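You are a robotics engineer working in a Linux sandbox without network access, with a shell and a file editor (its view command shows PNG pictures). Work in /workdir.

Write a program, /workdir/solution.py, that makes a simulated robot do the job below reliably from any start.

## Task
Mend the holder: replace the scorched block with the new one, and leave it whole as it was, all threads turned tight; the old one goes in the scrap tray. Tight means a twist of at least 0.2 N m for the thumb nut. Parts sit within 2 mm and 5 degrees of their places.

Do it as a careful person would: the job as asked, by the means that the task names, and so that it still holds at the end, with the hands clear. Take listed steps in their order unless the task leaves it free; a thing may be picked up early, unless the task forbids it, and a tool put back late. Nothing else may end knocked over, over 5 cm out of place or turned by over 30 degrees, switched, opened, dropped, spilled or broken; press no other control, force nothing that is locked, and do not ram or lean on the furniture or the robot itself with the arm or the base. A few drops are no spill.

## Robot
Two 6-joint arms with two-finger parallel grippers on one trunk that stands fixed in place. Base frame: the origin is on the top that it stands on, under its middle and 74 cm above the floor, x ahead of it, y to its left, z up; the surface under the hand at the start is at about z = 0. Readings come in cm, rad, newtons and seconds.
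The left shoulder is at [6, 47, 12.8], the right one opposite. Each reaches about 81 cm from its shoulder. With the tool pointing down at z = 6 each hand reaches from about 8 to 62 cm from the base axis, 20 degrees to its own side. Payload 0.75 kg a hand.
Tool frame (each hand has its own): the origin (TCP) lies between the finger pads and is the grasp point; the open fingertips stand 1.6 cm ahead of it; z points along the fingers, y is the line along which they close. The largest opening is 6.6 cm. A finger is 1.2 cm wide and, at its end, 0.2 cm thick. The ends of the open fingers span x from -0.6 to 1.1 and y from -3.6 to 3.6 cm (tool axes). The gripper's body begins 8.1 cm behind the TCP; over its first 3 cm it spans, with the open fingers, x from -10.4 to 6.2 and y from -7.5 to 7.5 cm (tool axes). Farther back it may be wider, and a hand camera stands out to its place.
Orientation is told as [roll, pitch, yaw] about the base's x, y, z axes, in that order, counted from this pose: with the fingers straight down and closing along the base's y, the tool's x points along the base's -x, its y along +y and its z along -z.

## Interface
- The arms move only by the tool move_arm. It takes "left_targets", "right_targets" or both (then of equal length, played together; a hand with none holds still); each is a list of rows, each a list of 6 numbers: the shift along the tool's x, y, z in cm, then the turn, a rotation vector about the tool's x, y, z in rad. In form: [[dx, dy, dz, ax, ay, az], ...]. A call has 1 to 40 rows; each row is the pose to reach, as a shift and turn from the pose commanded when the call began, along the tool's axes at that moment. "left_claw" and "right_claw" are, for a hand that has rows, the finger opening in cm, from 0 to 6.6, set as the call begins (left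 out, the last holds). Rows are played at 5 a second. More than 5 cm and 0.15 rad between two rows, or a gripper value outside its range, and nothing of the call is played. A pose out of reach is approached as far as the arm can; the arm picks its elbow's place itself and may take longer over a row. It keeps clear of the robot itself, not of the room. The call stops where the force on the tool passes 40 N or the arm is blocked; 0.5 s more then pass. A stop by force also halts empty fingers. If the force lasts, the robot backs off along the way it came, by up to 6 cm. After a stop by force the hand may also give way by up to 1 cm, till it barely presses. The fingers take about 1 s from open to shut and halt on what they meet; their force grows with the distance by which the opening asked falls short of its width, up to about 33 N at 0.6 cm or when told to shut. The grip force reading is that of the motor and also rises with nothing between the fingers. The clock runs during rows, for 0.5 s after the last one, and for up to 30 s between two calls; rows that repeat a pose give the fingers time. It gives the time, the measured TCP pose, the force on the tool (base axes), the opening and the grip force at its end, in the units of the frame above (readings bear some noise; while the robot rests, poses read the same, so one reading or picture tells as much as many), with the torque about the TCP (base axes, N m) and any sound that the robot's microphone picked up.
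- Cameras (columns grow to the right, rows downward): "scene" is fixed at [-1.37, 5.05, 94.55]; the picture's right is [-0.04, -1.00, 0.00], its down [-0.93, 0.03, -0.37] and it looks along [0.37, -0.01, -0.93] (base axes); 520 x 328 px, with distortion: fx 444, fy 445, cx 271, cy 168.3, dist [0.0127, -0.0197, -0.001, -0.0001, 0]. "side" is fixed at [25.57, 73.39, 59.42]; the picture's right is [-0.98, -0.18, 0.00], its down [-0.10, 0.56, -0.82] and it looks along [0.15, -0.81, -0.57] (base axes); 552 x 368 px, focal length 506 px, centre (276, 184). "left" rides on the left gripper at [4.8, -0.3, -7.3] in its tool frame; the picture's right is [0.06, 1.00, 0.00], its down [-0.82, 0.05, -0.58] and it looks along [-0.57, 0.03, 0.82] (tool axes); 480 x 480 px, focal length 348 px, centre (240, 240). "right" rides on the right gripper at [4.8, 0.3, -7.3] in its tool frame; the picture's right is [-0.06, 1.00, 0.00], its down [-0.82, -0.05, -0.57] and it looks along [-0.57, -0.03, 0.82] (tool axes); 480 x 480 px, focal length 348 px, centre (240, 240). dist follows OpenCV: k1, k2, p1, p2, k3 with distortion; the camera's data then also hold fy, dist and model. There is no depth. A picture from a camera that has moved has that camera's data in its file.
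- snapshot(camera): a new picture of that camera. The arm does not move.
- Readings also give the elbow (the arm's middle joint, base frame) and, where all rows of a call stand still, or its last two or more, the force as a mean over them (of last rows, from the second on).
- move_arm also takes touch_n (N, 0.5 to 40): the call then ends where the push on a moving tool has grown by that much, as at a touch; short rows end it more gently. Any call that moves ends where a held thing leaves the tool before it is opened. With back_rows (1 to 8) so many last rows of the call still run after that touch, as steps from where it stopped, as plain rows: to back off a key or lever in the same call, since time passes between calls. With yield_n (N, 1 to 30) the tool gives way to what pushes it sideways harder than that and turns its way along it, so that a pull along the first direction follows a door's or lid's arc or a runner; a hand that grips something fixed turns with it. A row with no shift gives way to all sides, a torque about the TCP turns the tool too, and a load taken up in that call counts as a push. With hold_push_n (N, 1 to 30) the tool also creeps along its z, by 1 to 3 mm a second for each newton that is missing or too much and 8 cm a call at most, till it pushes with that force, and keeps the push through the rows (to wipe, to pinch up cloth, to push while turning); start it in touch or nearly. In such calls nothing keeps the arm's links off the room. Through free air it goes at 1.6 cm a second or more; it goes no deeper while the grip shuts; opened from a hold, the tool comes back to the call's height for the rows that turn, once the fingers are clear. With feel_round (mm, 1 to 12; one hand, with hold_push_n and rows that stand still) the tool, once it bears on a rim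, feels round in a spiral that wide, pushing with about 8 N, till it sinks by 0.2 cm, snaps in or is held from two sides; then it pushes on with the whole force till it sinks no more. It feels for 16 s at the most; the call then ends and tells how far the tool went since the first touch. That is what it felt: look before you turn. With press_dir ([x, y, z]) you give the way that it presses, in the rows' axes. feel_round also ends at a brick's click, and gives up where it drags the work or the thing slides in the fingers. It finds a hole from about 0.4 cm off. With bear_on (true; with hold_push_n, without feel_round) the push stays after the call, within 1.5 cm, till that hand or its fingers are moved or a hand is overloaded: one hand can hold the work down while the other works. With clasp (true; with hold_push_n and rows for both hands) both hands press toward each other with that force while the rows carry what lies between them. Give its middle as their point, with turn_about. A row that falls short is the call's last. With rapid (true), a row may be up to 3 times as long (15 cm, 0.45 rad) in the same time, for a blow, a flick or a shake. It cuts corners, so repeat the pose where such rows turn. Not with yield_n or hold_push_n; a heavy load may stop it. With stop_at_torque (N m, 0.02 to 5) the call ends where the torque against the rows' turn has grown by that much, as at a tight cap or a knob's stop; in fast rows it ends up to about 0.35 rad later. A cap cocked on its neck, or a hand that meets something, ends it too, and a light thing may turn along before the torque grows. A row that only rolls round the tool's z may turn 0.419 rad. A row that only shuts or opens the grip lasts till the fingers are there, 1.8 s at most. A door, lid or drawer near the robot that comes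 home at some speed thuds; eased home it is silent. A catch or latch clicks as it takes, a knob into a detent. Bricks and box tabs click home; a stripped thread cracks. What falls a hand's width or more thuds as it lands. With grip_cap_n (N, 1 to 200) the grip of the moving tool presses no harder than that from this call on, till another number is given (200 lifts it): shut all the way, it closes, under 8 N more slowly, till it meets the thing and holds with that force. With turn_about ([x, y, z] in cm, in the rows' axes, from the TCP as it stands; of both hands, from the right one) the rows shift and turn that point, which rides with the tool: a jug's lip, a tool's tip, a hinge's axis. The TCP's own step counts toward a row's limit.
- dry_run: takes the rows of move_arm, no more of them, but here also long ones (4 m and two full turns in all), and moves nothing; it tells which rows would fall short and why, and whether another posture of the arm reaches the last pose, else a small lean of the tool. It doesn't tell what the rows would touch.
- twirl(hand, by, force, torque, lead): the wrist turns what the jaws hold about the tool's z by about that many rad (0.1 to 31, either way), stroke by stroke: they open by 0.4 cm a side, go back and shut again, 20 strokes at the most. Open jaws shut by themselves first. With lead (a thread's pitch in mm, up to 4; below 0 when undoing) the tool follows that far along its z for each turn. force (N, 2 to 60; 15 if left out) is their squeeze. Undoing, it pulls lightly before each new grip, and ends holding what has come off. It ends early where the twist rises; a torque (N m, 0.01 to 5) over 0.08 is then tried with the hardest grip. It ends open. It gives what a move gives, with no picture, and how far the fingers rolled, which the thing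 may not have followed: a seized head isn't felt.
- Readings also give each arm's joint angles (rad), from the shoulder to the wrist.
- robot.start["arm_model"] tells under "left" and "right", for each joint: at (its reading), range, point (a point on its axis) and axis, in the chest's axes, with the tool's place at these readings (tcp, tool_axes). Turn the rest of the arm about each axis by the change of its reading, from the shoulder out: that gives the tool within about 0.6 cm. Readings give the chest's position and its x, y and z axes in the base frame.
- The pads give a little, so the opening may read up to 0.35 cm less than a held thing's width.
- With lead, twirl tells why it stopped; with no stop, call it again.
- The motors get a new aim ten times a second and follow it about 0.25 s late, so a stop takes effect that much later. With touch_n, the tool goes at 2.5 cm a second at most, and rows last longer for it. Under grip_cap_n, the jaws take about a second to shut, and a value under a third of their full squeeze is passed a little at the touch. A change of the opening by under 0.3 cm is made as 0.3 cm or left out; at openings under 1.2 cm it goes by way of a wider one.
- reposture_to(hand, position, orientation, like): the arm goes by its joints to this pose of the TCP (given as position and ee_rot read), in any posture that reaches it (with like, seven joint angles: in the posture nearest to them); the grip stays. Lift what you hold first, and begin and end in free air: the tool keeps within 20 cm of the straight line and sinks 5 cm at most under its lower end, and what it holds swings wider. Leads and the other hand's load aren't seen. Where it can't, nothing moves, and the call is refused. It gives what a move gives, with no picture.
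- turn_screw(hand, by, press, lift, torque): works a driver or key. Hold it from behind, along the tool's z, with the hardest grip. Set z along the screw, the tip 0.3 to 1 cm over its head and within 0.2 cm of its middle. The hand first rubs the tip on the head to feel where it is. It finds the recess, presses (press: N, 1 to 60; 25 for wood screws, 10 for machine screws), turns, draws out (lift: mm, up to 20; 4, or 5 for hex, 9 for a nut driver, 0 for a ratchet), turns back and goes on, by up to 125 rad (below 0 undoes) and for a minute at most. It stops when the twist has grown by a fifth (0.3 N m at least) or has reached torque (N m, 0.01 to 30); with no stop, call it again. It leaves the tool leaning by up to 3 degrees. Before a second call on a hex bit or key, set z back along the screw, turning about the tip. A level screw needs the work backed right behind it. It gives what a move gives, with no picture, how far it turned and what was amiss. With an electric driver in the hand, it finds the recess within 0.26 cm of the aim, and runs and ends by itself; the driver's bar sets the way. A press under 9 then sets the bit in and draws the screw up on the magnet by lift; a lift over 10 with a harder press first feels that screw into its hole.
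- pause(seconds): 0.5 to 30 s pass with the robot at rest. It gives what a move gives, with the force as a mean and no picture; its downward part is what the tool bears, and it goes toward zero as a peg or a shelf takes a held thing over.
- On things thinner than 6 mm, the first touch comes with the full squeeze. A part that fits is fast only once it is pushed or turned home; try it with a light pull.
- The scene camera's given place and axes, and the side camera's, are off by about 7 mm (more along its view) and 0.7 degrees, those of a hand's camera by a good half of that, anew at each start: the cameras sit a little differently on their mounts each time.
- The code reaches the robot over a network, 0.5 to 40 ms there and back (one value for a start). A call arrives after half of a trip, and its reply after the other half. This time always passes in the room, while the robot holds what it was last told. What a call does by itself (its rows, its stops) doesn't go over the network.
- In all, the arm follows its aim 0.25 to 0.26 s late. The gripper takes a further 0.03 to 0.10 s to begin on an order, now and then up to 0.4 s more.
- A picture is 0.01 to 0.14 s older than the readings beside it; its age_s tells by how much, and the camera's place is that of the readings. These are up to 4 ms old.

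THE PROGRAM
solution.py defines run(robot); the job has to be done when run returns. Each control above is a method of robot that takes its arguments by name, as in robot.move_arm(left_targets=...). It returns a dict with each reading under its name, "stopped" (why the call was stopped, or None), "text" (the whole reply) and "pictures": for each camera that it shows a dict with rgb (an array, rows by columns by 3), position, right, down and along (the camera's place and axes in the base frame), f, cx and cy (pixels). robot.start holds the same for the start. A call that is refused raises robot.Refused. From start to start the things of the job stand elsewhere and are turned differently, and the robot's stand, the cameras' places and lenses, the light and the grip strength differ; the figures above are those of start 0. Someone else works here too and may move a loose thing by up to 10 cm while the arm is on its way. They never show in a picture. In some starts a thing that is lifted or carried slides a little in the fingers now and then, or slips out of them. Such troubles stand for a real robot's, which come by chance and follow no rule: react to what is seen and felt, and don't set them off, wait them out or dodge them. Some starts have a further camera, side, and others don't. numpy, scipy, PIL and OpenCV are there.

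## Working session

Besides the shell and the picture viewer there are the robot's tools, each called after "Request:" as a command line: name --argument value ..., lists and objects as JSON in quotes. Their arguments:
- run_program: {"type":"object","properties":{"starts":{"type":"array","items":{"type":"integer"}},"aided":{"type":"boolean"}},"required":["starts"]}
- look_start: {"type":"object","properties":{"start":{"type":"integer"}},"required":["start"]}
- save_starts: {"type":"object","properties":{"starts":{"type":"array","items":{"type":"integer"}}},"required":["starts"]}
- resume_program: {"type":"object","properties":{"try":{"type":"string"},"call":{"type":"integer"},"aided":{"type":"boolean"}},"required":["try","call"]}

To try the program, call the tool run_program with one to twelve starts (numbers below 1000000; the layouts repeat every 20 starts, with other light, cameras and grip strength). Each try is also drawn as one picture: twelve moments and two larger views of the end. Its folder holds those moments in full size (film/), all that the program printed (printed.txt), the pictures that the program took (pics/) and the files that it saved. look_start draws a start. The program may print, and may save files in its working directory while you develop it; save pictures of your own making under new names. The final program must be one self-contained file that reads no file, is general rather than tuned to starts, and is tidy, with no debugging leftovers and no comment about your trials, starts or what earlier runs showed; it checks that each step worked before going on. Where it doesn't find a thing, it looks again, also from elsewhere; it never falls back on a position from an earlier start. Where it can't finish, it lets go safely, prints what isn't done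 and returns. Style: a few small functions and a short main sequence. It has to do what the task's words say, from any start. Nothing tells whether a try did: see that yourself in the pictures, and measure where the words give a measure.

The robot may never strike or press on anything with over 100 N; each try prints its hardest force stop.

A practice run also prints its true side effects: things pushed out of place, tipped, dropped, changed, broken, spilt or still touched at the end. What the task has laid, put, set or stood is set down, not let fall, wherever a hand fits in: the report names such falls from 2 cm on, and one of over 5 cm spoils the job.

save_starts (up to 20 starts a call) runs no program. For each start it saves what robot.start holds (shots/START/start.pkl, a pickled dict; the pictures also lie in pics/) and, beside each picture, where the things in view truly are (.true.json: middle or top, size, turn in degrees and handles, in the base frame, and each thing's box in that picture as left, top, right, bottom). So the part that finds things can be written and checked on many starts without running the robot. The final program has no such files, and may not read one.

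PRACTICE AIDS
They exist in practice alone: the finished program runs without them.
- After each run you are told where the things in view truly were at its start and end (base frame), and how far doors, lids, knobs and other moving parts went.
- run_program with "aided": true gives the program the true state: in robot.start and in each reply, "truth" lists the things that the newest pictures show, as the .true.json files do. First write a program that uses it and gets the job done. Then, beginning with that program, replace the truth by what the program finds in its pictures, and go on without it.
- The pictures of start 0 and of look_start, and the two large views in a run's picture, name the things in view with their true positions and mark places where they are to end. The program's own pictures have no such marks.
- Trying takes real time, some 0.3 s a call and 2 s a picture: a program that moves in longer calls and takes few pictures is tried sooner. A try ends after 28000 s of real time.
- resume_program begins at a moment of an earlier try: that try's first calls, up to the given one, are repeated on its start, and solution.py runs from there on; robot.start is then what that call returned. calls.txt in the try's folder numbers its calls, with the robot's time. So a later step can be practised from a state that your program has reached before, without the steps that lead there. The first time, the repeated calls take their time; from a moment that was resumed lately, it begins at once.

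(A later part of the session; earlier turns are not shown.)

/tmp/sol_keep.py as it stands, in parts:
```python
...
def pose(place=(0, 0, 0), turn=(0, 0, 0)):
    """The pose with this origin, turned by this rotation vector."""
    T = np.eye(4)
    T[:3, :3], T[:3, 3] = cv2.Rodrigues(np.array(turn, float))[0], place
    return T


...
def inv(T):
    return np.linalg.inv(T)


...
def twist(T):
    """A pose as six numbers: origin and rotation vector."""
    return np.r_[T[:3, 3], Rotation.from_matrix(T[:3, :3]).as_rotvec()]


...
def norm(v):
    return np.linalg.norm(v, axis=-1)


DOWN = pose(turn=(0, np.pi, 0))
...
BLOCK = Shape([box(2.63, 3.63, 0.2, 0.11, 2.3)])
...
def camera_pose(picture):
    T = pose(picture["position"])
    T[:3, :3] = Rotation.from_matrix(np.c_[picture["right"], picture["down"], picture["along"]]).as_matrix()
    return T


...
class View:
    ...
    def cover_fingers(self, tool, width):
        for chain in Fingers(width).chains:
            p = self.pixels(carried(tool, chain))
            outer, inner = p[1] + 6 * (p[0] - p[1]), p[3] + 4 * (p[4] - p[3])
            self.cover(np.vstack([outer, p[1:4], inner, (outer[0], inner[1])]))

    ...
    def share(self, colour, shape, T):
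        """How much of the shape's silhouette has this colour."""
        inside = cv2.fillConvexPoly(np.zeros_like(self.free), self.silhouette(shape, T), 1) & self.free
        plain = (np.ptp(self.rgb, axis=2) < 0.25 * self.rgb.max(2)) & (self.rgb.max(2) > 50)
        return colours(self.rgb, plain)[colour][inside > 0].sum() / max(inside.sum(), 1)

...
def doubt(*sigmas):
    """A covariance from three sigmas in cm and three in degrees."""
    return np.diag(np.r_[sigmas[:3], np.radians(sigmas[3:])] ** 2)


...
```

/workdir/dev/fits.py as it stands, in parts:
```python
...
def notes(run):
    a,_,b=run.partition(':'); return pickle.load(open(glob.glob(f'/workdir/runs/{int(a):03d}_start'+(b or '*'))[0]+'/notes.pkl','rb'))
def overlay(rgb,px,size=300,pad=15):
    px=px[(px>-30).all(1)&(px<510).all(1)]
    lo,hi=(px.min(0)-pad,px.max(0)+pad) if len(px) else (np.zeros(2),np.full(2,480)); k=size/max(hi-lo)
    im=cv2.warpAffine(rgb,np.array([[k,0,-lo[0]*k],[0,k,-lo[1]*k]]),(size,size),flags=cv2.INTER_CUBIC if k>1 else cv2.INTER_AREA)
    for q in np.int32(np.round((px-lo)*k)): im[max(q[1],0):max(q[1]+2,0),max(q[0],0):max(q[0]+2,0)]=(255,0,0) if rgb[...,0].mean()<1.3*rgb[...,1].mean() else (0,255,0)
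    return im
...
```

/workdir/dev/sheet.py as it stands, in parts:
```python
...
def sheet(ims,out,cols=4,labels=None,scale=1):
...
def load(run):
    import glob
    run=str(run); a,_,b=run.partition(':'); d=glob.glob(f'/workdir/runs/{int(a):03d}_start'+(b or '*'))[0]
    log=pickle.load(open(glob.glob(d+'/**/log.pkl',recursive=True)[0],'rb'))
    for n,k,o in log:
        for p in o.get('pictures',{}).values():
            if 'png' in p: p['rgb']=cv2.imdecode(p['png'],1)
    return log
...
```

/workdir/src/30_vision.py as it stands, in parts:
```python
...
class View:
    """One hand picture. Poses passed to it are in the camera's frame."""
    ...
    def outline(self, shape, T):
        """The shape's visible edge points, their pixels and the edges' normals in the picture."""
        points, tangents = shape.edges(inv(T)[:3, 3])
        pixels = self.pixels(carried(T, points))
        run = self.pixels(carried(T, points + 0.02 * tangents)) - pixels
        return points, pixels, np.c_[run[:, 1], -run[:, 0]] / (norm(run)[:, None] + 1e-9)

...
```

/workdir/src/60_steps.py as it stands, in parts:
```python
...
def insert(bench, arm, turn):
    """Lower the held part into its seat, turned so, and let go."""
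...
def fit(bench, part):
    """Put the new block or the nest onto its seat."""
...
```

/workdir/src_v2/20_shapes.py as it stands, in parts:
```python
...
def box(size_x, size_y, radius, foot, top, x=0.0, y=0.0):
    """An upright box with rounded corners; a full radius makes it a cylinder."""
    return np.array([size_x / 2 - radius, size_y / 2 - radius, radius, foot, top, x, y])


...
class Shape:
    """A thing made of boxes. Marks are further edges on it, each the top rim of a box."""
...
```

```bash
cd /workdir && cat src/60_steps.py; cat dev/foot.py; cat dev/ed.py
```

```text
# ---------------------------------------------------------------- handling a part

def straddle(bench, part, goals=()):
    """Put open fingers round a part. Gives the arm and the goal, or None if no arm reaches both."""
    arm = None
    for _ in range(3):
        chosen = bench.choose(part, goals)
        if chosen is None:
            return None
        above = raised(part.place @ chosen[1], 5)
        if chosen[0] is arm and norm(gap(above, arm.tool())[3:]) < 0.8:
            break
        arm = chosen[0]
        bench.travel(arm, above, claw=6.6)
        refine(bench, arm, part)
    arm, grip, goal = chosen
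    bench.expect_free(arm, arm.go(raised(part.place @ grip, 2.5), claw=min(part.width(grip) + 1.2, 6.6)))
    refine(bench, arm, part)
    bench.expect_free(arm, arm.settle(raised(part.place @ grip, 2), (0.15, 0.15, 0.3)))
    bench.expect_free(arm, arm.settle(part.place @ grip, (0.06 if part.shape is NUT else 0.12, 0.12, 0.1)))
    return arm, goal


def scout(bench, part):
    """Look at a lying part from well above, with the hand that is best placed for it."""
    options = []
    for arm in bench.arms:
        lift = bench.headroom(arm)
        for yaw in np.arange(-3, 4) * 0.6:
            T = pose((*part.place[:2, 3], 6), (0, 0, yaw)) @ pose((-1.5, 0, 0)) @ DOWN
            T = raised(T, lift([T]) + 3)
            if arm.reaches(T, 0):
                options.append((T[2, 3] + abs(yaw) + 0.2 * apart(T, pose(arm.pivots[1])), arm, T))
    if not options:
        part.refute()
        raise Trouble(f"the {part.name} is out of reach")
    _, arm, T = min(options, key=lambda option: option[0])
    bench.travel(arm, T, claw=6.6)
    refine(bench, arm, part)


def refine(bench, arm, part):
    """Correct a part's place from the hand camera."""
    if part.seated:
        part.place = raised(bench.sight_holder(arm) @ part.seat, part.rise)
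    elif not bench.sight(arm, part):
        part.refute()
        raise Trouble(f"the {part.name} is not where it was")


def grasp(arm, part):
    """Shut the fingers and check that the part is between them; gives the grip."""
    arm.jaws(0)
    grip = inv(part.place) @ arm.tool()
    if abs(arm.get("width") - part.width(grip)) > 0.4:
        raise Trouble(f"the fingers missed the {part.name}")
    return grip


def lift(bench, arm, part, grip, height):
    """Draw a grasped part straight up."""
    arm.part, arm.grip, start = part, grip, arm.tool()
    part.seated, part.place, part.rise = False, None, 0.0
    for dz in np.linspace(0, height, int(height / 1.2) + 2)[1:]:
        bench.expect_free(arm, arm.glide(raised(start, dz), pace=0.5, free=False, touch_n=25))
    bench.look(arm)


def pick(bench, part, goals=()):
    """Pick a part up with an arm that reaches one of the goals; the other arm brings it over if need be."""
    if not part.seated:
        scout(bench, part)
    chosen = straddle(bench, part, goals)
    if chosen is None and goals:
        users = [a for a in bench.arms if any(a.reaches(goal @ grip) for goal in goals for grip in part.grips)]
        park(bench, pick(bench, part)[0], users[:1])
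        chosen = straddle(bench, part, goals)
    if chosen is None:
        raise Trouble(f"the {part.name} is out of reach")
    lift(bench, chosen[0], part, grasp(chosen[0], part), part.depth + 1.2 if part.seated else 1.1)
    return chosen


def release(arm, place):
    """Stop pressing, let go of the held part, which stays at this place, and draw back."""
    part, arm.part = arm.part, None
    part.place = place
    arm.glide(arm.tool(), free=False)
    arm.jaws(part.width(arm.grip) + 1.2)
    arm.glide(raised(arm.tool(), 3))


def set_down(bench, arm, place):
    """Lower the held part until it stands, and let go."""
    part = arm.part
    bench.travel(arm, raised(place, 1.5) @ arm.grip)
    bench.look(arm)
    bench.expect_free(arm, arm.settle(raised(place, 0.6) @ arm.grip, (0.2, 0.2, 0.3)))
    arm.glide(raised(place, -1.2) @ arm.grip, pace=0.25, free=False, touch_n=4)
    bench.expect_free(arm, None)
    if (arm.tool() @ inv(arm.grip))[2, 3] > place[2, 3] + 0.8:
        bench.taboo.append(place)
        raise Trouble(f"something lies where the {part.name} was to go")
    part.level = place[2, 3]
    release(arm, levelled(arm.tool() @ inv(arm.grip), part.level))


def park(bench, arm, users=()):
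    set_down(bench, arm, bench.free_spot(arm, users))


def aside(attempt):
    """Offsets of the aim that spiral outward from try to try."""
    return pose(0.1 * attempt ** 0.5 * np.array([np.cos(2.4 * attempt), np.sin(2.4 * attempt), 0]))


def press(bench, arm, target):
    """Lower the held part toward a tool pose, stirring it under a push where it sticks; gives the height left."""
    left = (arm.tool() - target)[2, 3]
    for _ in range(7):
        before = left
        arm.glide(raised(target, max(left - 0.8, -0.3)), pace=0.3, free=False)
        if (arm.tool() - target)[2, 3] > max(before - 0.45, 0.15):
            arm.bear(target, 9)
            arm.stir()
        bench.expect_free(arm, None)
        left = (arm.tool() - target)[2, 3]
        say('press', round(left, 2), mmdeg(gap(target, arm.tool())), arm.get('wrist_force'))
        if left < 0.15 or before - left < 0.15:
            break
    return left


def insert(bench, arm, turn):
    """Lower the held part into its seat, turned so, and let go."""
    part = arm.part
    bench.travel(arm, raised(bench.holder @ part.seat @ turn, part.depth + 1.3) @ arm.grip)
    for attempt in range(6):
        seat = bench.sight_holder(arm) @ part.seat @ turn
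        target = aside(attempt) @ seat @ arm.grip
        bench.expect_free(arm, arm.settle(raised(target, part.depth + 0.4), (0.06, 0.06, 0.2)))
        if press(bench, arm, target) < 0.45:
            part.seated = True
            return release(arm, seat)
        arm.glide(raised(target, part.depth + 0.8), pace=0.5, free=False)
    raise Trouble(f"the {part.name} does not go onto its seat")


# ---------------------------------------------------------------- turning a nut

STROKE, TIGHT, WRIST_FRICTION = 5.2, 0.2, 0.05
LEAD = PITCH * STROKE / 2 / np.pi


def turn(arm, nut, angle, **options):
    """One stroke with a new grip; positive angles screw on. Tells whether the nut resisted."""
    arm.jaws(3.6)
    arm.roll(-angle / 2 - arm.wrist())
    target = nut.place @ nut.grips[0]
    arm.settle(target @ spin(heading(inv(target) @ arm.tool())), (0.08, 0.12, 0.12), tries=4)
    grasp(arm, nut)
    stopped = arm.roll(angle, PITCH * angle / 2 / np.pi, **options)
    if stopped and "torque" not in stopped:
        raise Trouble("the fingers lost a thumb nut while turning it")
    step = np.clip(nut.rise - PITCH * angle / 2 / np.pi, 0, nut.depth) - nut.rise
    nut.place, nut.rise = raised(nut.place, step), nut.rise + step
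    say('turn', angle, round(nut.rise, 2), arm.get('wrist_torque')[2], arm.get('grip_force'), truth_near(arm, nut))
    return bool(stopped) or arm.get("wrist_torque")[2] > 0.15


def held_fast(arm):
    """Pull lightly at the grasped nut; a nut that is on its thread does not follow."""
    start = arm.tool()
    arm.glide(raised(start, 0.7), pace=0.35, free=False)
    fast = (arm.tool() - start)[2, 3] + 0.03 * arm.get("wrist_force")[2] < 0.15
    say('pull', round((arm.tool() - start)[2, 3], 2), arm.get('wrist_force'))
    if fast:
        arm.glide(start, free=False)
    return fast


def start_thread(bench, nut):
    """Bring a lying nut onto its stud and turn it until the thread holds it."""
    arm, _ = pick(bench, nut, [bench.holder @ nut.seat @ turn for turn in nut.turns])
    bench.travel(arm, raised(bench.holder @ nut.seat, nut.depth + 2) @ spin(heading(arm.tool() @ inv(arm.grip))) @ arm.grip)
    for attempt in range(5):
        bench.expect_free(arm, arm.roll(-STROKE / 2 - arm.wrist()))
        seat, held = bench.sight_holder(arm) @ nut.seat, inv(arm.grip)
        say('grip', held[:3, 3], np.degrees(held[:2, 2]))
        if norm(held[:2, 2]) > 0.12 or norm(held[:3, 3] - (0, 0, 2.1)) > 0.55:
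            raise Trouble("a thumb nut sits askew in the fingers")
        target = aside(attempt) @ seat @ spin(heading(inv(seat) @ arm.tool() @ DOWN)) @ DOWN @ pose(-held[:3, 3])
        bench.expect_free(arm, arm.settle(raised(target, nut.depth + 0.35), (0.05, 0.05, 0.2)))
        arm.glide(raised(target, nut.depth - 0.25), pace=0.25, free=False)
        arm.bear(target, 9)
        say('down', mmdeg(gap(target, arm.tool())), arm.get('wrist_force'), truth_near(arm, nut))
        bench.expect_free(arm, arm.roll(STROKE, LEAD))
        if held_fast(arm):
            arm.part, nut.seated, nut.rise = None, True, nut.depth - LEAD
            nut.place = raised(seat, nut.rise)
            return arm
        arm.glide(raised(arm.tool(), 0.4), free=False)
    raise Trouble("a thumb nut does not catch its thread")


# ---------------------------------------------------------------- steps of the job

def locate(bench):
    bench.holder = bench.find_holder()
    for part in bench.parts:
        part.place = bench.holder @ part.seat if part.seated else None


def calibrate(bench, arm):
    """Fit the fingers, then the holder from several sides, leaning the tool where it is far."""
    bench.survey()
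    arm.forget()
    fingers, good, axis = 0, 0, np.cross(bench.holder[:3, 3] - arm.pivots[1], (0, 0, 1))
    for x, y, z, yaw, pitch in [(-2, 2, 11, 0, 0), (0, 9, 9, -1.5, 0), (3, 3, 9, -2.8, 0), (-1, 0, 6.5, 0, 0), (0, 3, 10, 0, 0.45)]:
        view = pose((x, y * arm.outward, z), (0, 0, yaw * arm.outward)) @ pose(turn=(0, pitch, 0)) @ DOWN
        leaned = [nudged(raised(bench.holder, 3), np.r_[0, 0, 0, axis / norm(axis) * lean]) @ view for lean in np.arange(0, 0.7, 0.1)]
        target = next((T for T in leaned if arm.reaches(T, 3)), None)
        if target is not None:
            bench.travel(arm, target, claw=6.6)
            fingers += fingers < 2 and arm.learn_mount()
            good += arm.learn_from(bench.holder_shape(), bench.holder)
    if good < 3 or not fingers:
        raise Trouble(f"the {arm.side} hand camera does not find the holder")


def reach_nut(bench, nut):
    chosen = straddle(bench, nut)
    if chosen is None:
        raise Trouble("a thumb nut is out of reach")
    return chosen[0]


def unscrew(bench, nut):
    bench.survey(nut)
    if nut.seated:
        arm = reach_nut(bench, nut)
        for _ in range(12):
            turn(arm, nut, -STROKE)
            if nut.rise > nut.depth - 2.5 * LEAD and not held_fast(arm):
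                lift(bench, arm, nut, nut.grips[0], 0.7)
                return park(bench, arm)
        raise Trouble("a thumb nut does not come off")
    clear_away(bench, nut)


def clear_away(bench, part):
    """Move a part that is on the holder to the table."""
    bench.survey(part)
    if part.seated or part.level > 1:
        park(bench, pick(bench, part)[0])


def in_tray(bench):
    return (np.abs((inv(bench.tray.place) @ bench.old.place)[:2, 3]) < TRAY.size[:2] / 2 - 1).all()


def scrap(bench):
    """Put the scorched block into the tray."""
    block, tray = bench.old, bench.tray
    bench.survey(block, tray)
    if not in_tray(bench):
        arm, goal = pick(bench, block, [raised(tray.place @ spin(a), TRAY_FLOOR) for a in np.arange(4) * np.pi / 2])
        bench.travel(arm, raised(goal, 5) @ arm.grip)
        inside = inv(tray.place) @ goal
        refine(bench, arm, tray)
        set_down(bench, arm, levelled(tray.place @ inside, TRAY_FLOOR))
        bench.survey(block, tray)
    if not in_tray(bench):
        raise Trouble("the scorched block is not in the tray")


def fit(bench, part):
    """Put the new block or the nest onto its seat."""
    bench.survey(part)
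    arm, goal = pick(bench, part, [bench.holder @ part.seat @ turn for turn in part.turns])
    insert(bench, arm, inv(bench.holder @ part.seat) @ goal)
    if not bench.sits(arm, part):
        raise Trouble(f"the {part.name} does not sit in its place")


def tighten(arm, nut):
    """Short strokes at the hardest grip; long ones would let the fingers walk off the stopped nut."""
    twists = []
    while len(twists) < 2 or len(twists) < 5 and max(twists) < 1.7 * TIGHT:
        if not turn(arm, nut, 0.45) and twists and max(twists) < TIGHT:
            break
        twists.append(arm.get("wrist_torque")[2])
    return max(twists) > TIGHT + WRIST_FRICTION


def screw_on(bench, nut):
    bench.survey(nut)
    arm = reach_nut(bench, nut) if nut.seated else start_thread(bench, nut)
    tight = any(turn(arm, nut, STROKE, stop_at_torque=0.12) and tighten(arm, nut) for _ in range(12))
    arm.jaws(3.6)
    arm.glide(raised(arm.tool(), 3))
    if not (tight and bench.sits(arm, nut)):
        raise Trouble("a thumb nut is not down tight")


def inspect(bench):
    bench.find_holder()
    scrap(bench)


def let_go(bench):
    """Set down what the hands hold, open them and take them out of the way."""
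    for arm in bench.arms:
        for _ in range(3):
            try:
                if arm.part:
                    park(bench, arm)
            except Trouble as trouble:
                print("While setting down:", trouble)
        if arm.part:
            arm.glide(raised(arm.tool(), -arm.tool()[2, 3]), pace=0.5, free=False, touch_n=4)
            release(arm, arm.tool() @ inv(arm.grip))
        elif arm.tool()[2, 3] < 10:
            arm.glide(arm.tool(), free=False)
            arm.jaws(max(arm.get("width") + 1, 3.6))
            arm.glide(raised(arm.tool(), 3))


def withdraw(bench):
    let_go(bench)
    for arm in bench.arms:
        bench.rest(arm)


def attempt(bench, step, *things):
    """Do a step, starting it afresh after trouble; tells whether it worked."""
    for count in range(7):
        try:
            if count:
                let_go(bench)
            step(bench, *things)
            return True
        except Exception as trouble:
            print("Trouble:", trouble)
    return False


def run(robot):
    bench = Bench(robot)
    steps = [("find the holder", locate),
             ("calibrate the arms", calibrate, *bench.arms),
             ("take off the thumb nuts", unscrew, *bench.nuts),
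             ("take off the nest", clear_away, bench.nest),
             ("scrap the scorched block", scrap),
             ("fit the new block", fit, bench.new),
             ("fit the nest", fit, bench.nest),
             ("screw the thumb nuts on tight", screw_on, *bench.nuts),
             ("check the result", inspect)]
    while steps:
        _, step, *things = steps[0]
        if not all([attempt(bench, step, thing) for thing in things] or [attempt(bench, step)]):
            break
        steps.pop(0)
    attempt(bench, withdraw)
    print("Not done: " + "; ".join(step[0] for step in steps) if steps else "The holder is mended.")

# ======== development only
import pickle, sys, time, traceback, functools
np.set_printoptions(precision=2, suppress=True, linewidth=170)
class Log:
    def __init__(s, robot):
        s.r=robot; s.start=robot.start; s.Refused=robot.Refused; s.log=[('start',{},robot.start)]; s.notes=[]; s.text=[]
    def __getattr__(s,name):
        f=getattr(s.r,name)
        def g(**k):
            o=f(**k); s.log.append((name,k,o))
            if o.get('stopped'): say('STOP',o['stopped'].split(';')[0].replace('stopped in ','').replace('the force on the tool changed by as much as was asked','touch'))
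            snd=[l for l in o.get('text','').split('\n') if 'sound' in l.lower() or 'heard' in l.lower()]
            if snd: say('SOUND',snd[0][:100])
            return o
        return g
    def save(s):
        for n,k,o in s.log:
            for p in o.get('pictures',{}).values():
                if 'rgb' in p: p['png']=cv2.imencode('.png',p.pop('rgb'))[1]
        pickle.dump(s.log,open('log.pkl','wb')); pickle.dump(s.notes,open('notes.pkl','wb')); open('trace.txt','w').write('\n'.join(s.text)+'\n')
LOG=None
def say(*a): LOG.text.append(' '.join(map(str,('[%d]'%(len(LOG.log)-1),)+a)))
def mmdeg(v): return np.r_[v[:3]*10,np.degrees(v[3:])].round(1)
def true_things(name):
    for n,k,o in LOG.log[::-1]:
        if 'truth' in o and o.get('pictures'):
            return [(t['centre'],t['yaw'],t['tilt']) for t in o['truth'] if t['name']==name and 'centre' in t]
    return []
def truth_near(arm,part):
    if 'truth' not in LOG.start: return ''
    arm.picture(); T=arm.tool()
    return [x for x in true_things('thumb nut') if np.hypot(x[0][0]-T[0,3],x[0][1]-T[1,3])<4]
QUIET=[]
_find=View.find
def _find2(s,shape,guess,*a):
    out=_find(s,shape,guess,*a); say(' find',type(shape).__name__,round(out[2],2),mmdeg(twist(inv(guess)@out[0]))); return out
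View.find=_find2
_look=Bench.look
def _look2(s,arm):
    QUIET.append(1)
    try: return _look(s,arm)
    finally: QUIET.pop()
Bench.look=_look2
_fit=View.fit
def _fit2(s,shape,guess,d,*a,**k):
    out=_fit(s,shape,guess,d,*a,**k)
    name={id(NUT):'nut',id(NEST):'nest',id(BLOCK):'block',id(TRAY):'tray'}.get(id(shape),type(shape).__name__)
    LOG.notes.append(('fit',len(LOG.log)-1,s.outline(shape,out[0])[1],out[2],out[0],guess,name))
    if not a and 'start' not in k and not QUIET: say(' fit',name,round(out[2],2),mmdeg(twist(inv(guess)@out[0])))
    return out
View.fit=_fit2
_share=View.share
def _share2(s,*a):
    out=_share(s,*a); say(' share',a[0],round(out,2)); return out
View.share=_share2
def _traced(f):
    @functools.wraps(f)
    def g(*a,**k):
        say('>',f.__name__,*[getattr(x,'name',None) or getattr(x,'side',None) for x in a if isinstance(x,(Part,Arm))])
        try: return f(*a,**k)
        except Trouble as t:
            if not getattr(t,'told',0): say('TROUBLE',t); print('[%d]'%(len(LOG.log)-1),end=' '); t.told=1
            raise
        except Exception as t:
            if not getattr(t,'told',0): say('ERROR',traceback.format_exc()); print('ERROR',traceback.format_exc()[-300:]); t.told=1
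            raise
    return g
for _n in 'calibrate straddle pick set_down insert unscrew screw_on scrap fit clear_away inspect let_go start_thread stand_up scout'.split():
    if _n in globals(): globals()[_n]=_traced(globals()[_n])
Bench.survey=_traced(Bench.survey)
_run=run
def run(robot):
    global LOG
    LOG=Log(robot)
    try: _run(LOG)
    except Trouble: pass
    except Exception: say(traceback.format_exc()); print(traceback.format_exc()[-400:])
    finally: LOG.save()
def sub(path,a,b,cnt=1):
    path='/workdir/'+path; s=open(path).read(); assert a in s,(path,a); open(path,'w').write(s.replace(a,b,cnt))
def between(path,a,b,new):
    path='/workdir/'+path; s=open(path).read(); i=s.index(a); j=s.index(b,i+1) if b else len(s); open(path,'w').write(s[:i]+new+s[j:])
H,SH,V,M,A,B,ST=['src/'+n for n in '10_head.py 20_shapes.py 30_vision.py 35_map.py 40_arm.py 50_bench.py 60_steps.py'.split()]
```

View /workdir/view/a.png

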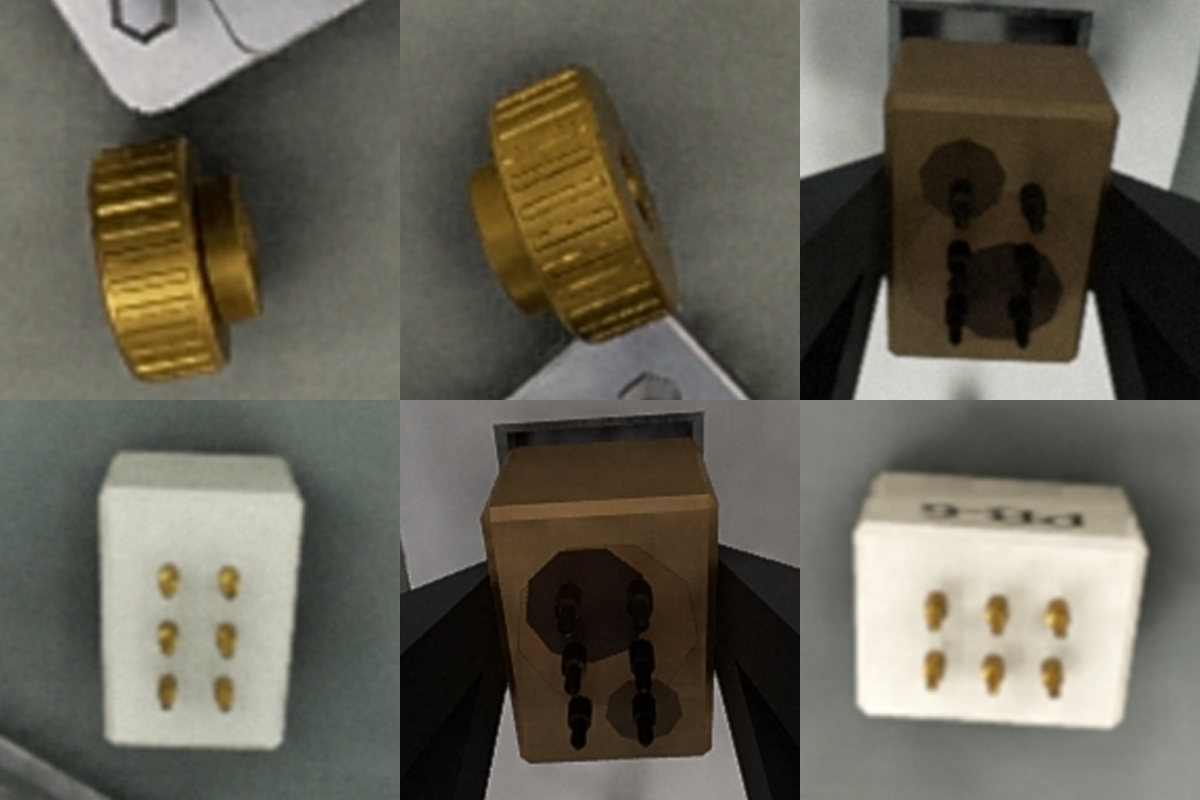

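```bash
cd /workdir && ls runs/020* -d && ls runs/020_start55 && cat runs/020_start55/printed.txt && cat dev/fits.py dev/calls.py dev/t.sh
```

```text
runs/020_start31
runs/020_start40
runs/020_start43
runs/020_start46
runs/020_start48
runs/020_start49
runs/020_start52
runs/020_start53
runs/020_start55
runs/020_start56
runs/020_start57
runs/020_start59
calls.txt
film
film.png
log.pkl
notes.pkl
pics
printed.txt
solution.py
trace.txt
[197] Trouble: the nest slipped out of the fingers
[240] Trouble: the scorched block slipped out of the fingers
[338] Trouble: the thumb nut slipped out of the fingers
[349] Trouble: the thumb nut is not where it was
[360] Trouble: the thumb nut is not where it was
[371] Trouble: the thumb nut is not where it was
[379] Trouble: the thumb nut is not where it was
[386] Trouble: the thumb nut is not where it was
[397] Trouble: the thumb nut is not where it was
Not done: screw the thumb nuts on tight; check the result
import sys,glob; sys.path.insert(0,'/workdir/dev')
from sheet import *
def notes(run):
    a,_,b=run.partition(':'); return pickle.load(open(glob.glob(f'/workdir/runs/{int(a):03d}_start'+(b or '*'))[0]+'/notes.pkl','rb'))
def overlay(rgb,px,size=300,pad=15):
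    px=px[(px>-30).all(1)&(px<510).all(1)]
    lo,hi=(px.min(0)-pad,px.max(0)+pad) if len(px) else (np.zeros(2),np.full(2,480)); k=size/max(hi-lo)
    im=cv2.warpAffine(rgb,np.array([[k,0,-lo[0]*k],[0,k,-lo[1]*k]]),(size,size),flags=cv2.INTER_CUBIC if k>1 else cv2.INTER_AREA)
    for q in np.int32(np.round((px-lo)*k)): im[max(q[1],0):max(q[1]+2,0),max(q[0],0):max(q[0]+2,0)]=(255,0,0) if rgb[...,0].mean()<1.3*rgb[...,1].mean() else (0,255,0)
    return im
if __name__=='__main__':
    ims=[];lab=[]
    for arg in sys.argv[1:]:   # RUN:START/call,call[/name]
        run,calls,*name=arg.split('/'); log=load(run); N=notes(run)
        for c in map(int,calls.split(',')):
            rgb=list(log[c][2]['pictures'].values())[0]['rgb']; F=[n for n in N if n[0]=='fit' and n[1]==c and (not name or n[6]==name[0])]
            if not F or name==['raw']: ims.append(cv2.resize(rgb,(300,300),interpolation=cv2.INTER_AREA)); lab.append(c)
            for n in F[-2:]: ims.append(overlay(rgb,n[2])); lab.append('%d %.2f'%(c,n[3]))
    sheet(ims,'/workdir/view/a.png',min(4,len(ims)),lab)
import sys; sys.path.insert(0,'/workdir/dev')
from sheet import *
np.set_printoptions(precision=2,suppress=True,linewidth=200)
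log=load(sys.argv[1])
for i in range(int(sys.argv[2]),min(len(log),int(sys.argv[3])+1)):
    n,k,o=log[i]
    if n=='snapshot': print(i,'snap',k['camera']); continue
    s=k.get('hand') or ('left' if 'left_targets' in k else 'right'); r=k.get(s+'_targets',[[0]*6])
    opt={a.replace(s+'_',''):b for a,b in k.items() if 'targets' not in a and a!='hand'}
    print(i,s[0],len(r),np.array(r[-1]),opt or '','P',o[s+'_position'],'j6',o[s+'_joint angles'][6],'F',o[s+'_wrist_force'],'Tz',o[s+'_wrist_torque'][2],'w',o[s+'_width'],(o['stopped'] or '')[11:60])
#!/bin/sh
awk -v a=$2 -v b=$3 '{n=substr($1,2)+0} n>=a&&n<=b' /workdir/runs/$1/trace.txt | cut -c1-130
```

```bash
cd /workdir && cat dev/sheet.py && cp -r src src_v3 && cat > dev/pins.py <<'EOF'
import sys; sys.path.insert(0,'/workdir/dev'); sys.path.insert(0,'/workdir')
from fits import *
exec(open('/workdir/src/10_head.py').read()+open('/workdir/src/20_shapes.py').read()+open('/workdir/src/30_vision.py').read())
np.set_printoptions(precision=2,suppress=True,linewidth=200)
ims=[];lab=[]
def pinned(dx,dy,w,h,w2,h2):
    return Shape([box(a,a,a/2,f,t,x,y) for x in (-dx,dx) for y in (-dy,0,dy) for a,f,t in ((w,2.3,h),(w2,h,h2))]+[box(2.63, 3.63, 0.2, 0.11, 2.3)])
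S=pinned(.4,.8,.28,2.8,.16,3.4)
for run in '20:53','20:56','20:43':
    log=load(run); N=[n for n in notes(run) if n[6]=='block' and n[3]>0.6]
    calls=sorted({n[1] for n in N})
    for c in [calls[0],calls[3],calls[4],calls[5]]:
        n=max([n for n in N if n[1]==c],key=lambda n:n[3]); pic=list(log[c][2]['pictures'].values())[0]; v=View(pic)
        ims.append(overlay(pic['rgb'],v.outline(S,n[4])[1][::2])); lab.append('%d %.2f'%(c,n[3]))
sheet(ims,'/workdir/view/a.png',4,lab)
EOF
python dev/pins.py
```

```text
import sys,pickle,numpy as np,cv2
def sheet(ims,out,cols=4,labels=None,scale=1):
    h=max(i.shape[0] for i in ims); w=max(i.shape[1] for i in ims)
    rows=-(-len(ims)//cols); g=np.zeros((rows*h,cols*w,3),np.uint8)
    for k,i in enumerate(ims):
        i=np.ascontiguousarray(i).copy()
        if labels: cv2.putText(i,str(labels[k]),(4,i.shape[0]-8),0,0.6,(255,255,0),2)
        g[k//cols*h:k//cols*h+i.shape[0],k%cols*w:k%cols*w+i.shape[1]]=i
    if scale!=1: g=cv2.resize(g,None,fx=scale,fy=scale,interpolation=cv2.INTER_AREA if scale<1 else cv2.INTER_CUBIC)
    cv2.imwrite(out,g[...,::-1])
def load(run):
    import glob
    run=str(run); a,_,b=run.partition(':'); d=glob.glob(f'/workdir/runs/{int(a):03d}_start'+(b or '*'))[0]
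    log=pickle.load(open(glob.glob(d+'/**/log.pkl',recursive=True)[0],'rb'))
    for n,k,o in log:
        for p in o.get('pictures',{}).values():
            if 'png' in p: p['rgb']=cv2.imdecode(p['png'],1)
    return log
if __name__=='__main__':
    log=load(sys.argv[1]); lo=int(sys.argv[2]) if len(sys.argv)>2 else 1; hi=int(sys.argv[3]) if len(sys.argv)>3 else 9999
    cols=int(sys.argv[4]) if len(sys.argv)>4 else 4; sc=float(sys.argv[5]) if len(sys.argv)>5 else 1
    ims=[];lab=[]
    for i,(n,k,o) in enumerate(log):
        if lo<=i<=hi:
            for c,p in o.get('pictures',{}).items(): ims.append(p['rgb']); lab.append(f'{i} {c}')
    sheet(ims,'/workdir/view/a.png',cols,lab,sc)
```

View /workdir/view/a.png

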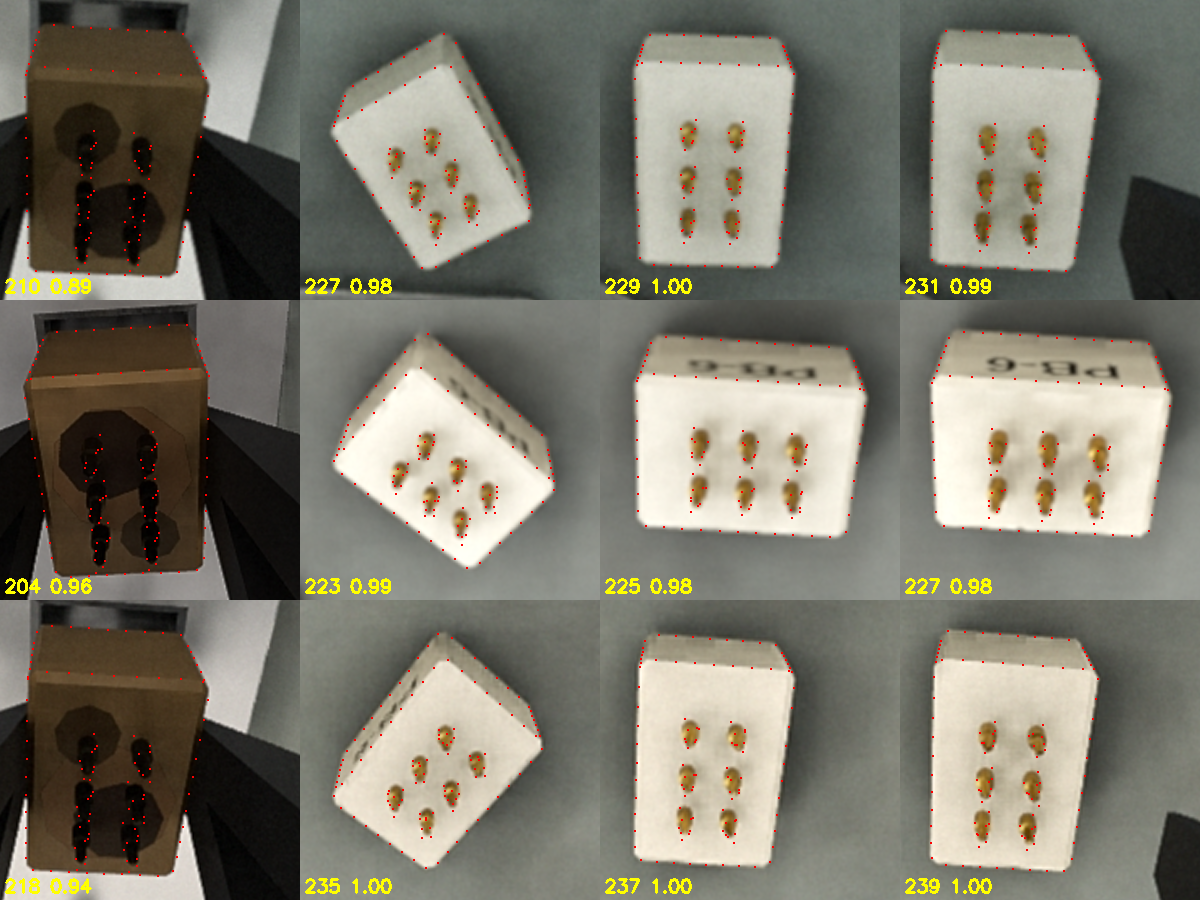

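```bash
cd /workdir && cat > dev/pins2.py <<'EOF'
import sys,time; sys.path.insert(0,'/workdir/dev'); sys.path.insert(0,'/workdir')
from fits import *
exec(''.join(open(f'/workdir/src/{n}.py').read() for n in ['10_head','20_shapes','30_vision','35_map','40_arm']))
np.set_printoptions(precision=2,suppress=True,linewidth=200)
def pinned(w,h): return Shape([box(w,w,w/2,2.3,h,x,y) for x in (-.4,.4) for y in (-.8,0,.8)]+[box(2.63, 3.63, 0.2, 0.11, 2.3)])
SS=[BLOCK,pinned(.24,3.3),pinned(.2,3.35),pinned(.28,3.2)]
rows=[]
for run in '20:53','20:56','20:43','20:31','20:40','20:48':
    log=load(run); N=[n for n in notes(run) if n[6]=='block' and n[3]>0.6]
    for c in sorted({n[1] for n in N}):
        n=max([n for n in N if n[1]==c],key=lambda n:n[3]); (side,pic),=log[c][2]['pictures'].items(); v=View(pic)
        o=log[c-1][2]
        mount=inv(pose(o[side+'_position'], Rotation.from_euler("xyz", o[side+"_ee_rot"]).as_rotvec()) @ DOWN)@camera_pose(pic)
        v.cover_fingers(inv(mount),o[side+'_width'])
        F=[v.fit(S,n[4],doubt(.25,.25,.25,1.5,1.5,1.5)) for S in SS]
        rows.append([v.share('white',BLOCK,n[4])>.3,o[side+'_width']<4]+[f[2] for f in F]+[10*norm(twist(inv(F[0][0])@f[0])[:3]) for f in F[1:]])
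R=np.array(rows,float)
for w in 0,1:
  for h in 0,1:
    r=R[(R[:,0]==w)&(R[:,1]==h)][:,2:]
    if len(r): print('white',w,'narrow',h,len(r),r.mean(0),r.min(0)[:4],r.max(0)[4:])
t=time.time()
for S in SS[:2]:
    t=time.time(); [v.outline(S,n[4]) for _ in range(20)]; print(len(v.outline(S,n[4])[0]),(time.time()-t)/20)
EOF
python dev/pins2.py
```

```text
white 0 narrow 0 2 [0.89 0.82 0.79 0.79 0.13 0.13 0.06] [0.89 0.81 0.78 0.77] [0.17 0.22 0.09]
white 0 narrow 1 29 [0.93 0.68 0.63 0.71 0.04 0.06 0.05] [0.82 0.54 0.51 0.59] [0.22 0.27 0.35]
white 1 narrow 0 20 [0.98 0.85 0.85 0.81 0.07 0.07 0.08] [0.93 0.8  0.77 0.72] [0.16 0.12 0.14]
white 1 narrow 1 11 [0.95 0.77 0.75 0.73 0.06 0.08 0.08] [0.76 0.71 0.67 0.62] [0.17 0.35 0.2 ]
124 0.0020026206970214845
204 0.007388091087341309
```

```bash
cd /workdir && cat runs/020_start57/printed.txt runs/020_start59/printed.txt; grep -n "TROUBLE" runs/020_start57/trace.txt | head -4; grep -h -B1 "share" runs/020_start*/trace.txt | grep " fit " | awk '{print $3, $4}' | sort | awk '{a[$1]=a[$1]" "$2} END{for(k in a) print k":"a[k]}'
```

```text
[417] Trouble: the thumb nut is not where it was
[453] Trouble: a thumb nut sits askew in the fingers
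[482] Trouble: the thumb nut is out of reach
[497] Trouble: the thumb nut is out of reach
[512] Trouble: the thumb nut is out of reach
[527] Trouble: the thumb nut is out of reach
[542] Trouble: the thumb nut is out of reach
Not done: screw the thumb nuts on tight; check the result
[234] Trouble: the new block is out of reach
[235] Trouble: the new block is out of reach
[236] Trouble: the new block is out of reach
[237] Trouble: the new block is out of reach
[238] Trouble: the new block is out of reach
[239] Trouble: the new block is out of reach
[240] Trouble: the new block is out of reach
Not done: fit the new block; fit the nest; screw the thumb nuts on tight; check the result
180:[417] TROUBLE the thumb nut is not where it was
198:[453] TROUBLE a thumb nut sits askew in the fingers
220:[482] TROUBLE the thumb nut is out of reach
239:[497] TROUBLE the thumb nut is out of reach
nut: 0.0 0.1 0.1 0.24 0.26 0.3 0.31 0.31 0.32 0.33 0.33 0.33 0.33 0.35 0.35 0.35 0.36 0.36 0.36 0.36 0.37 0.39 0.39 0.39 0.4 0.42 0.42 0.42 0.43 0.43 0.43 0.44 0.44 0.45 0.45 0.47 0.47 0.71 0.77 0.78 0.79 0.79 0.8 0.8 0.81 0.81 0.81 0.82 0.82 0.83 0.83 0.84 0.85 0.85 0.85 0.85 0.85 0.86 0.87 0.87 0.87 0.87 0.87 0.87 0.87 0.88 0.88 0.89 0.89 0.89 0.89 0.89 0.89 0.89 0.9 0.9 0.9 0.9 0.9 0.91 0.91 0.91 0.91 0.91 0.91 0.91 0.91 0.92 0.92 0.92 0.92 0.92 0.92 0.92 0.92 0.92 0.92 0.93 0.93 0.93 0.93 0.93 0.93 0.93 0.93 0.93 0.93 0.94 0.94 0.94 0.94 0.94 0.94 0.94 0.94 0.94 0.95 0.95 0.95 0.95 0.95 0.95 0.95 0.96 0.96 0.96 0.97
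block: 0.09 0.31 0.86 0.9 0.92 0.93 0.94 0.94 0.94 0.95 0.95 0.95 0.96 0.97 0.97 0.97 0.97 0.97 0.98 0.98 0.98 0.98 0.98 0.98 0.98 0.98 0.98 0.99 0.99 0.99 0.99 0.99 0.99 0.99 0.99 0.99 0.99 1.0 1.0 1.0 1.0 1.0 1.0 1.0 1.0 1.0 1.0 1.0 1.0
nest: 0.81 0.82 0.83 0.84 0.84 0.84 0.85 0.85 0.85 0.86 0.86 0.86 0.86 0.86 0.87 0.87 0.87 0.87 0.87 0.87 0.88 0.88 0.88 0.88 0.88 0.88 0.89 0.89 0.89 0.89 0.89 0.89 0.89
tray: 0.99 0.99 1.0 1.0 1.0 1.0 1.0 1.0 1.0 1.0 1.0 1.0
```

```bash
cd /workdir && dev/t.sh 020_start57 405 482 | cut -c1-110; python dev/fits.py 20:57/417,424,426,428/nut 20:57/481/nut
```

```text
[405] turn 0.45 0.0 0.22 32.5 
[408]  fit Shape 0.86 [ 0.8  0.1 -0.  -0.   0.2 -0. ]
[409]  fit Shape 0.88 [-0.1  0.1 -0.7 -0.1 -0.   0. ]
[409] > screw_on thumb nut
[409] > survey thumb nut
[411] > start_thread thumb nut
[411] > pick thumb nut
[411] > scout thumb nut
[413]  fit nut 0.96 [ 0.2 -1.  -2.8  0.   0.  -0. ]
[413]  share brass 0.93
[413] > straddle thumb nut
[415]  fit nut 0.92 [ 0.5 -0.7 -2.6 -0.   0.  -0. ]
[415]  share brass 0.91
[417]  fit nut 0.0 [ 0.  0.  0. -0.  0.  0.]
[417]  share brass 0.0
[417]  fit nut 0.1 [-1.  -0.1  0.1  0.  -0.  -0. ]
[417]  share brass 0.0
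[417] TROUBLE the thumb nut is not where it was
[417] > let_go
[420] > screw_on thumb nut
[420] > survey thumb nut
[422] > start_thread thumb nut
[422] > pick thumb nut
[422] > scout thumb nut
[425]  fit nut 0.96 [ 0.3 -0.7 -2.3  0.  -0.   0.1]
[425]  share brass 0.92
[425] > straddle thumb nut
[427]  fit nut 0.94 [ 0.4 -0.5 -1.9  0.  -0.   0. ]
[427]  share brass 0.92
[429]  fit nut 0.89 [ 0.6 -0.5 -1.4  0.1 -0.1 -0. ]
[429]  share brass 0.94
[448] held 0.85 [-0.63  0.01  2.18] [ 1.4 -0.6]
[453] held 0.84 [-0.66  0.02  2.21] [ 1.7 -0.7]
[453]  fit Shape 0.7 [ 0.9  0.3 -0.4 -0.   0.2  0.3]
[453] grip [-0.66  0.02  2.21] [ 1.74 -0.7 ]
[453] TROUBLE a thumb nut sits askew in the fingers
[453] > let_go
[453] > set_down left
[455] held 0.85 [-0.66  0.03  2.2 ] [ 1.9 -0.7]
[464] STOP row 6 (left hand): touch
[470] > screw_on thumb nut
[470] > survey thumb nut
[473] > start_thread thumb nut
[473] > pick thumb nut
[473] > scout thumb nut
[476]  fit nut 0.93 [-0.7 -0.6 -3.1  0.1 -0.  -0. ]
[476]  share brass 0.92
[476] > straddle thumb nut
[478]  fit nut 0.91 [-0.6 -1.  -3.7  0.1 -0.  -0. ]
[478]  share brass 0.92
[478] > pick thumb nut
[478] > scout thumb nut
[480]  fit nut 0.93 [-0.3 -0.5 -1.9  0.1 -0.  -0.1]
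[480]  share brass 0.93
[480] > straddle thumb nut
[482]  fit nut 0.94 [-0.4 -0.8 -3.6  0.1 -0.   0. ]
[482]  share brass 0.93
[482] TROUBLE the thumb nut is out of reach
[482] > let_goTraceback (most recent call last):
  File "/workdir/dev/fits.py", line 16, in <module>
    rgb=list(log[c][2]['pictures'].values())[0]['rgb']; F=[n for n in N if n[0]=='fit' and n[1]==c and (not name or n[6]==name[0])]
        ~~~~~~~~~~~~~~~~~~~~~~~~~~~~~~~~~~~~^^^
IndexError: list index out of range
```

```bash
cd /workdir && python dev/fits.py 20:57/415,425,429,448,453,476,478,482/nut && python dev/calls.py 20:57 429 449 | cut -c1-170
```

```text
429 snap left
430 l 3 [-0.95 -0.    1.11 -0.02 -0.01  0.  ] {'touch_n': 12} P [17.56, 30.27, 3.83] j6 1.754 F [-0.3, -0.3, 2.2] Tz 0.07 w 3.88 
431 l 2 [-0.09 -0.6  -0.32  0.01 -0.    0.01] {'touch_n': 12} P [17.81, 30.29, 3.83] j6 1.754 F [-1.4, 2.0, -0.2] Tz 0.04 w 3.88 
432 l 2 [ 0.04 -0.1  -0.26  0.01  0.   -0.  ] {'touch_n': 12} P [17.79, 30.3, 3.91] j6 1.754 F [-0.9, 1.2, -1.1] Tz 0.04 w 3.88 
433 l 2 [ 0.05  0.18  0.14 -0.    0.   -0.  ] {'touch_n': 12} P [17.79, 30.18, 3.93] j6 1.751 F [0.7, -0.2, -0.5] Tz 0.04 w 3.88 
434 l 2 [-0.13  0.26  0.14 -0.01 -0.01  0.01] {'touch_n': 12} P [17.88, 30.28, 3.94] j6 1.752 F [-0.2, -1.1, -0.4] Tz -0.02 w 3.88 
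435 l 2 [ 0.07 -0.12  0.08 -0.    0.   -0.  ] {'touch_n': 12} P [17.89, 30.25, 3.93] j6 1.752 F [-0.6, 0.3, 0.0] Tz 0.04 w 3.88 
436 l 2 [ 0.04  0.05  0.03 -0.    0.   -0.  ] {'touch_n': 12} P [17.87, 30.22, 3.9] j6 1.752 F [-0.3, 0.7, 1.3] Tz -0.04 w 3.88 
437 l 2 [ 0.   -0.02 -0.19  0.01  0.   -0.  ] {'touch_n': 12} P [17.81, 30.35, 3.9] j6 1.752 F [-0.4, 0.9, -0.9] Tz 0.02 w 3.88 
438 l 4 [ 0.09  0.23  2.33 -0.01 -0.    0.  ] {'touch_n': 12} P [17.78, 30.04, 1.9] j6 1.768 F [0.0, -0.4, 0.7] Tz 0.07 w 3.88 
439 l 2 [-0.04 -0.14 -0.41  0.02  0.    0.01] {'touch_n': 12} P [17.88, 30.06, 2.07] j6 1.759 F [1.0, -2.1, -0.4] Tz 0.03 w 3.88 
440 l 2 [ 0.17 -0.12  0.29 -0.02  0.   -0.01] {'touch_n': 12} P [17.62, 30.29, 1.72] j6 1.756 F [-2.1, 1.4, 0.5] Tz 0.0 w 3.88 
441 l 2 [-0.03 -0.46 -0.57  0.03  0.    0.  ] {'touch_n': 12} P [17.72, 30.0, 2.06] j6 1.749 F [-0.7, -1.6, -0.7] Tz 0.01 w 3.88 
442 l 2 [-0.11  0.78  0.76 -0.04 -0.01  0.01] {'touch_n': 12} P [17.75, 30.17, 1.81] j6 1.749 F [0.6, 0.8, 1.1] Tz 0.02 w 3.88 
443 l 2 [ 0.   -0.27 -0.5   0.03  0.   -0.  ] {'touch_n': 12} P [17.86, 30.02, 2.09] j6 1.749 F [0.5, -1.5, -0.3] Tz 0.07 w 3.88 
444 l 2 [ 0.04  0.13  0.44 -0.02 -0.   -0.  ] {'touch_n': 12} P [17.83, 30.13, 1.74] j6 1.761 F [0.3, 0.5, 0.7] Tz -0.02 w 3.88 
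445 l 2 [ 0.04  0.01 -0.47  0.02  0.01 -0.  ] {'touch_n': 12} P [17.72, 29.96, 2.04] j6 1.751 F [0.8, -3.1, -0.4] Tz 0.03 w 3.88 
446 l 1 [0. 0. 0. 0. 0. 0.] {'grip_cap_n': 34, 'claw': 0.0} P [17.79, 30.01, 2.06] j6 1.752 F [0.8, -0.9, 0.1] Tz -0.01 w 2.48 
447 l 4 [ 0.5  -0.4  -1.35  0.01 -0.   -0.02] {'touch_n': 25} P [17.37, 29.95, 3.14] j6 1.792 F [0.2, 0.6, -1.6] Tz -0.02 w 2.48 
448 snap left
449 l 1 [ 1.27  0.87 -0.6   0.    0.01 -0.04]  P [16.18, 29.27, 3.87] j6 1.888 F [1.5, -1.5, -1.6] Tz -0.07 w 2.48 
```

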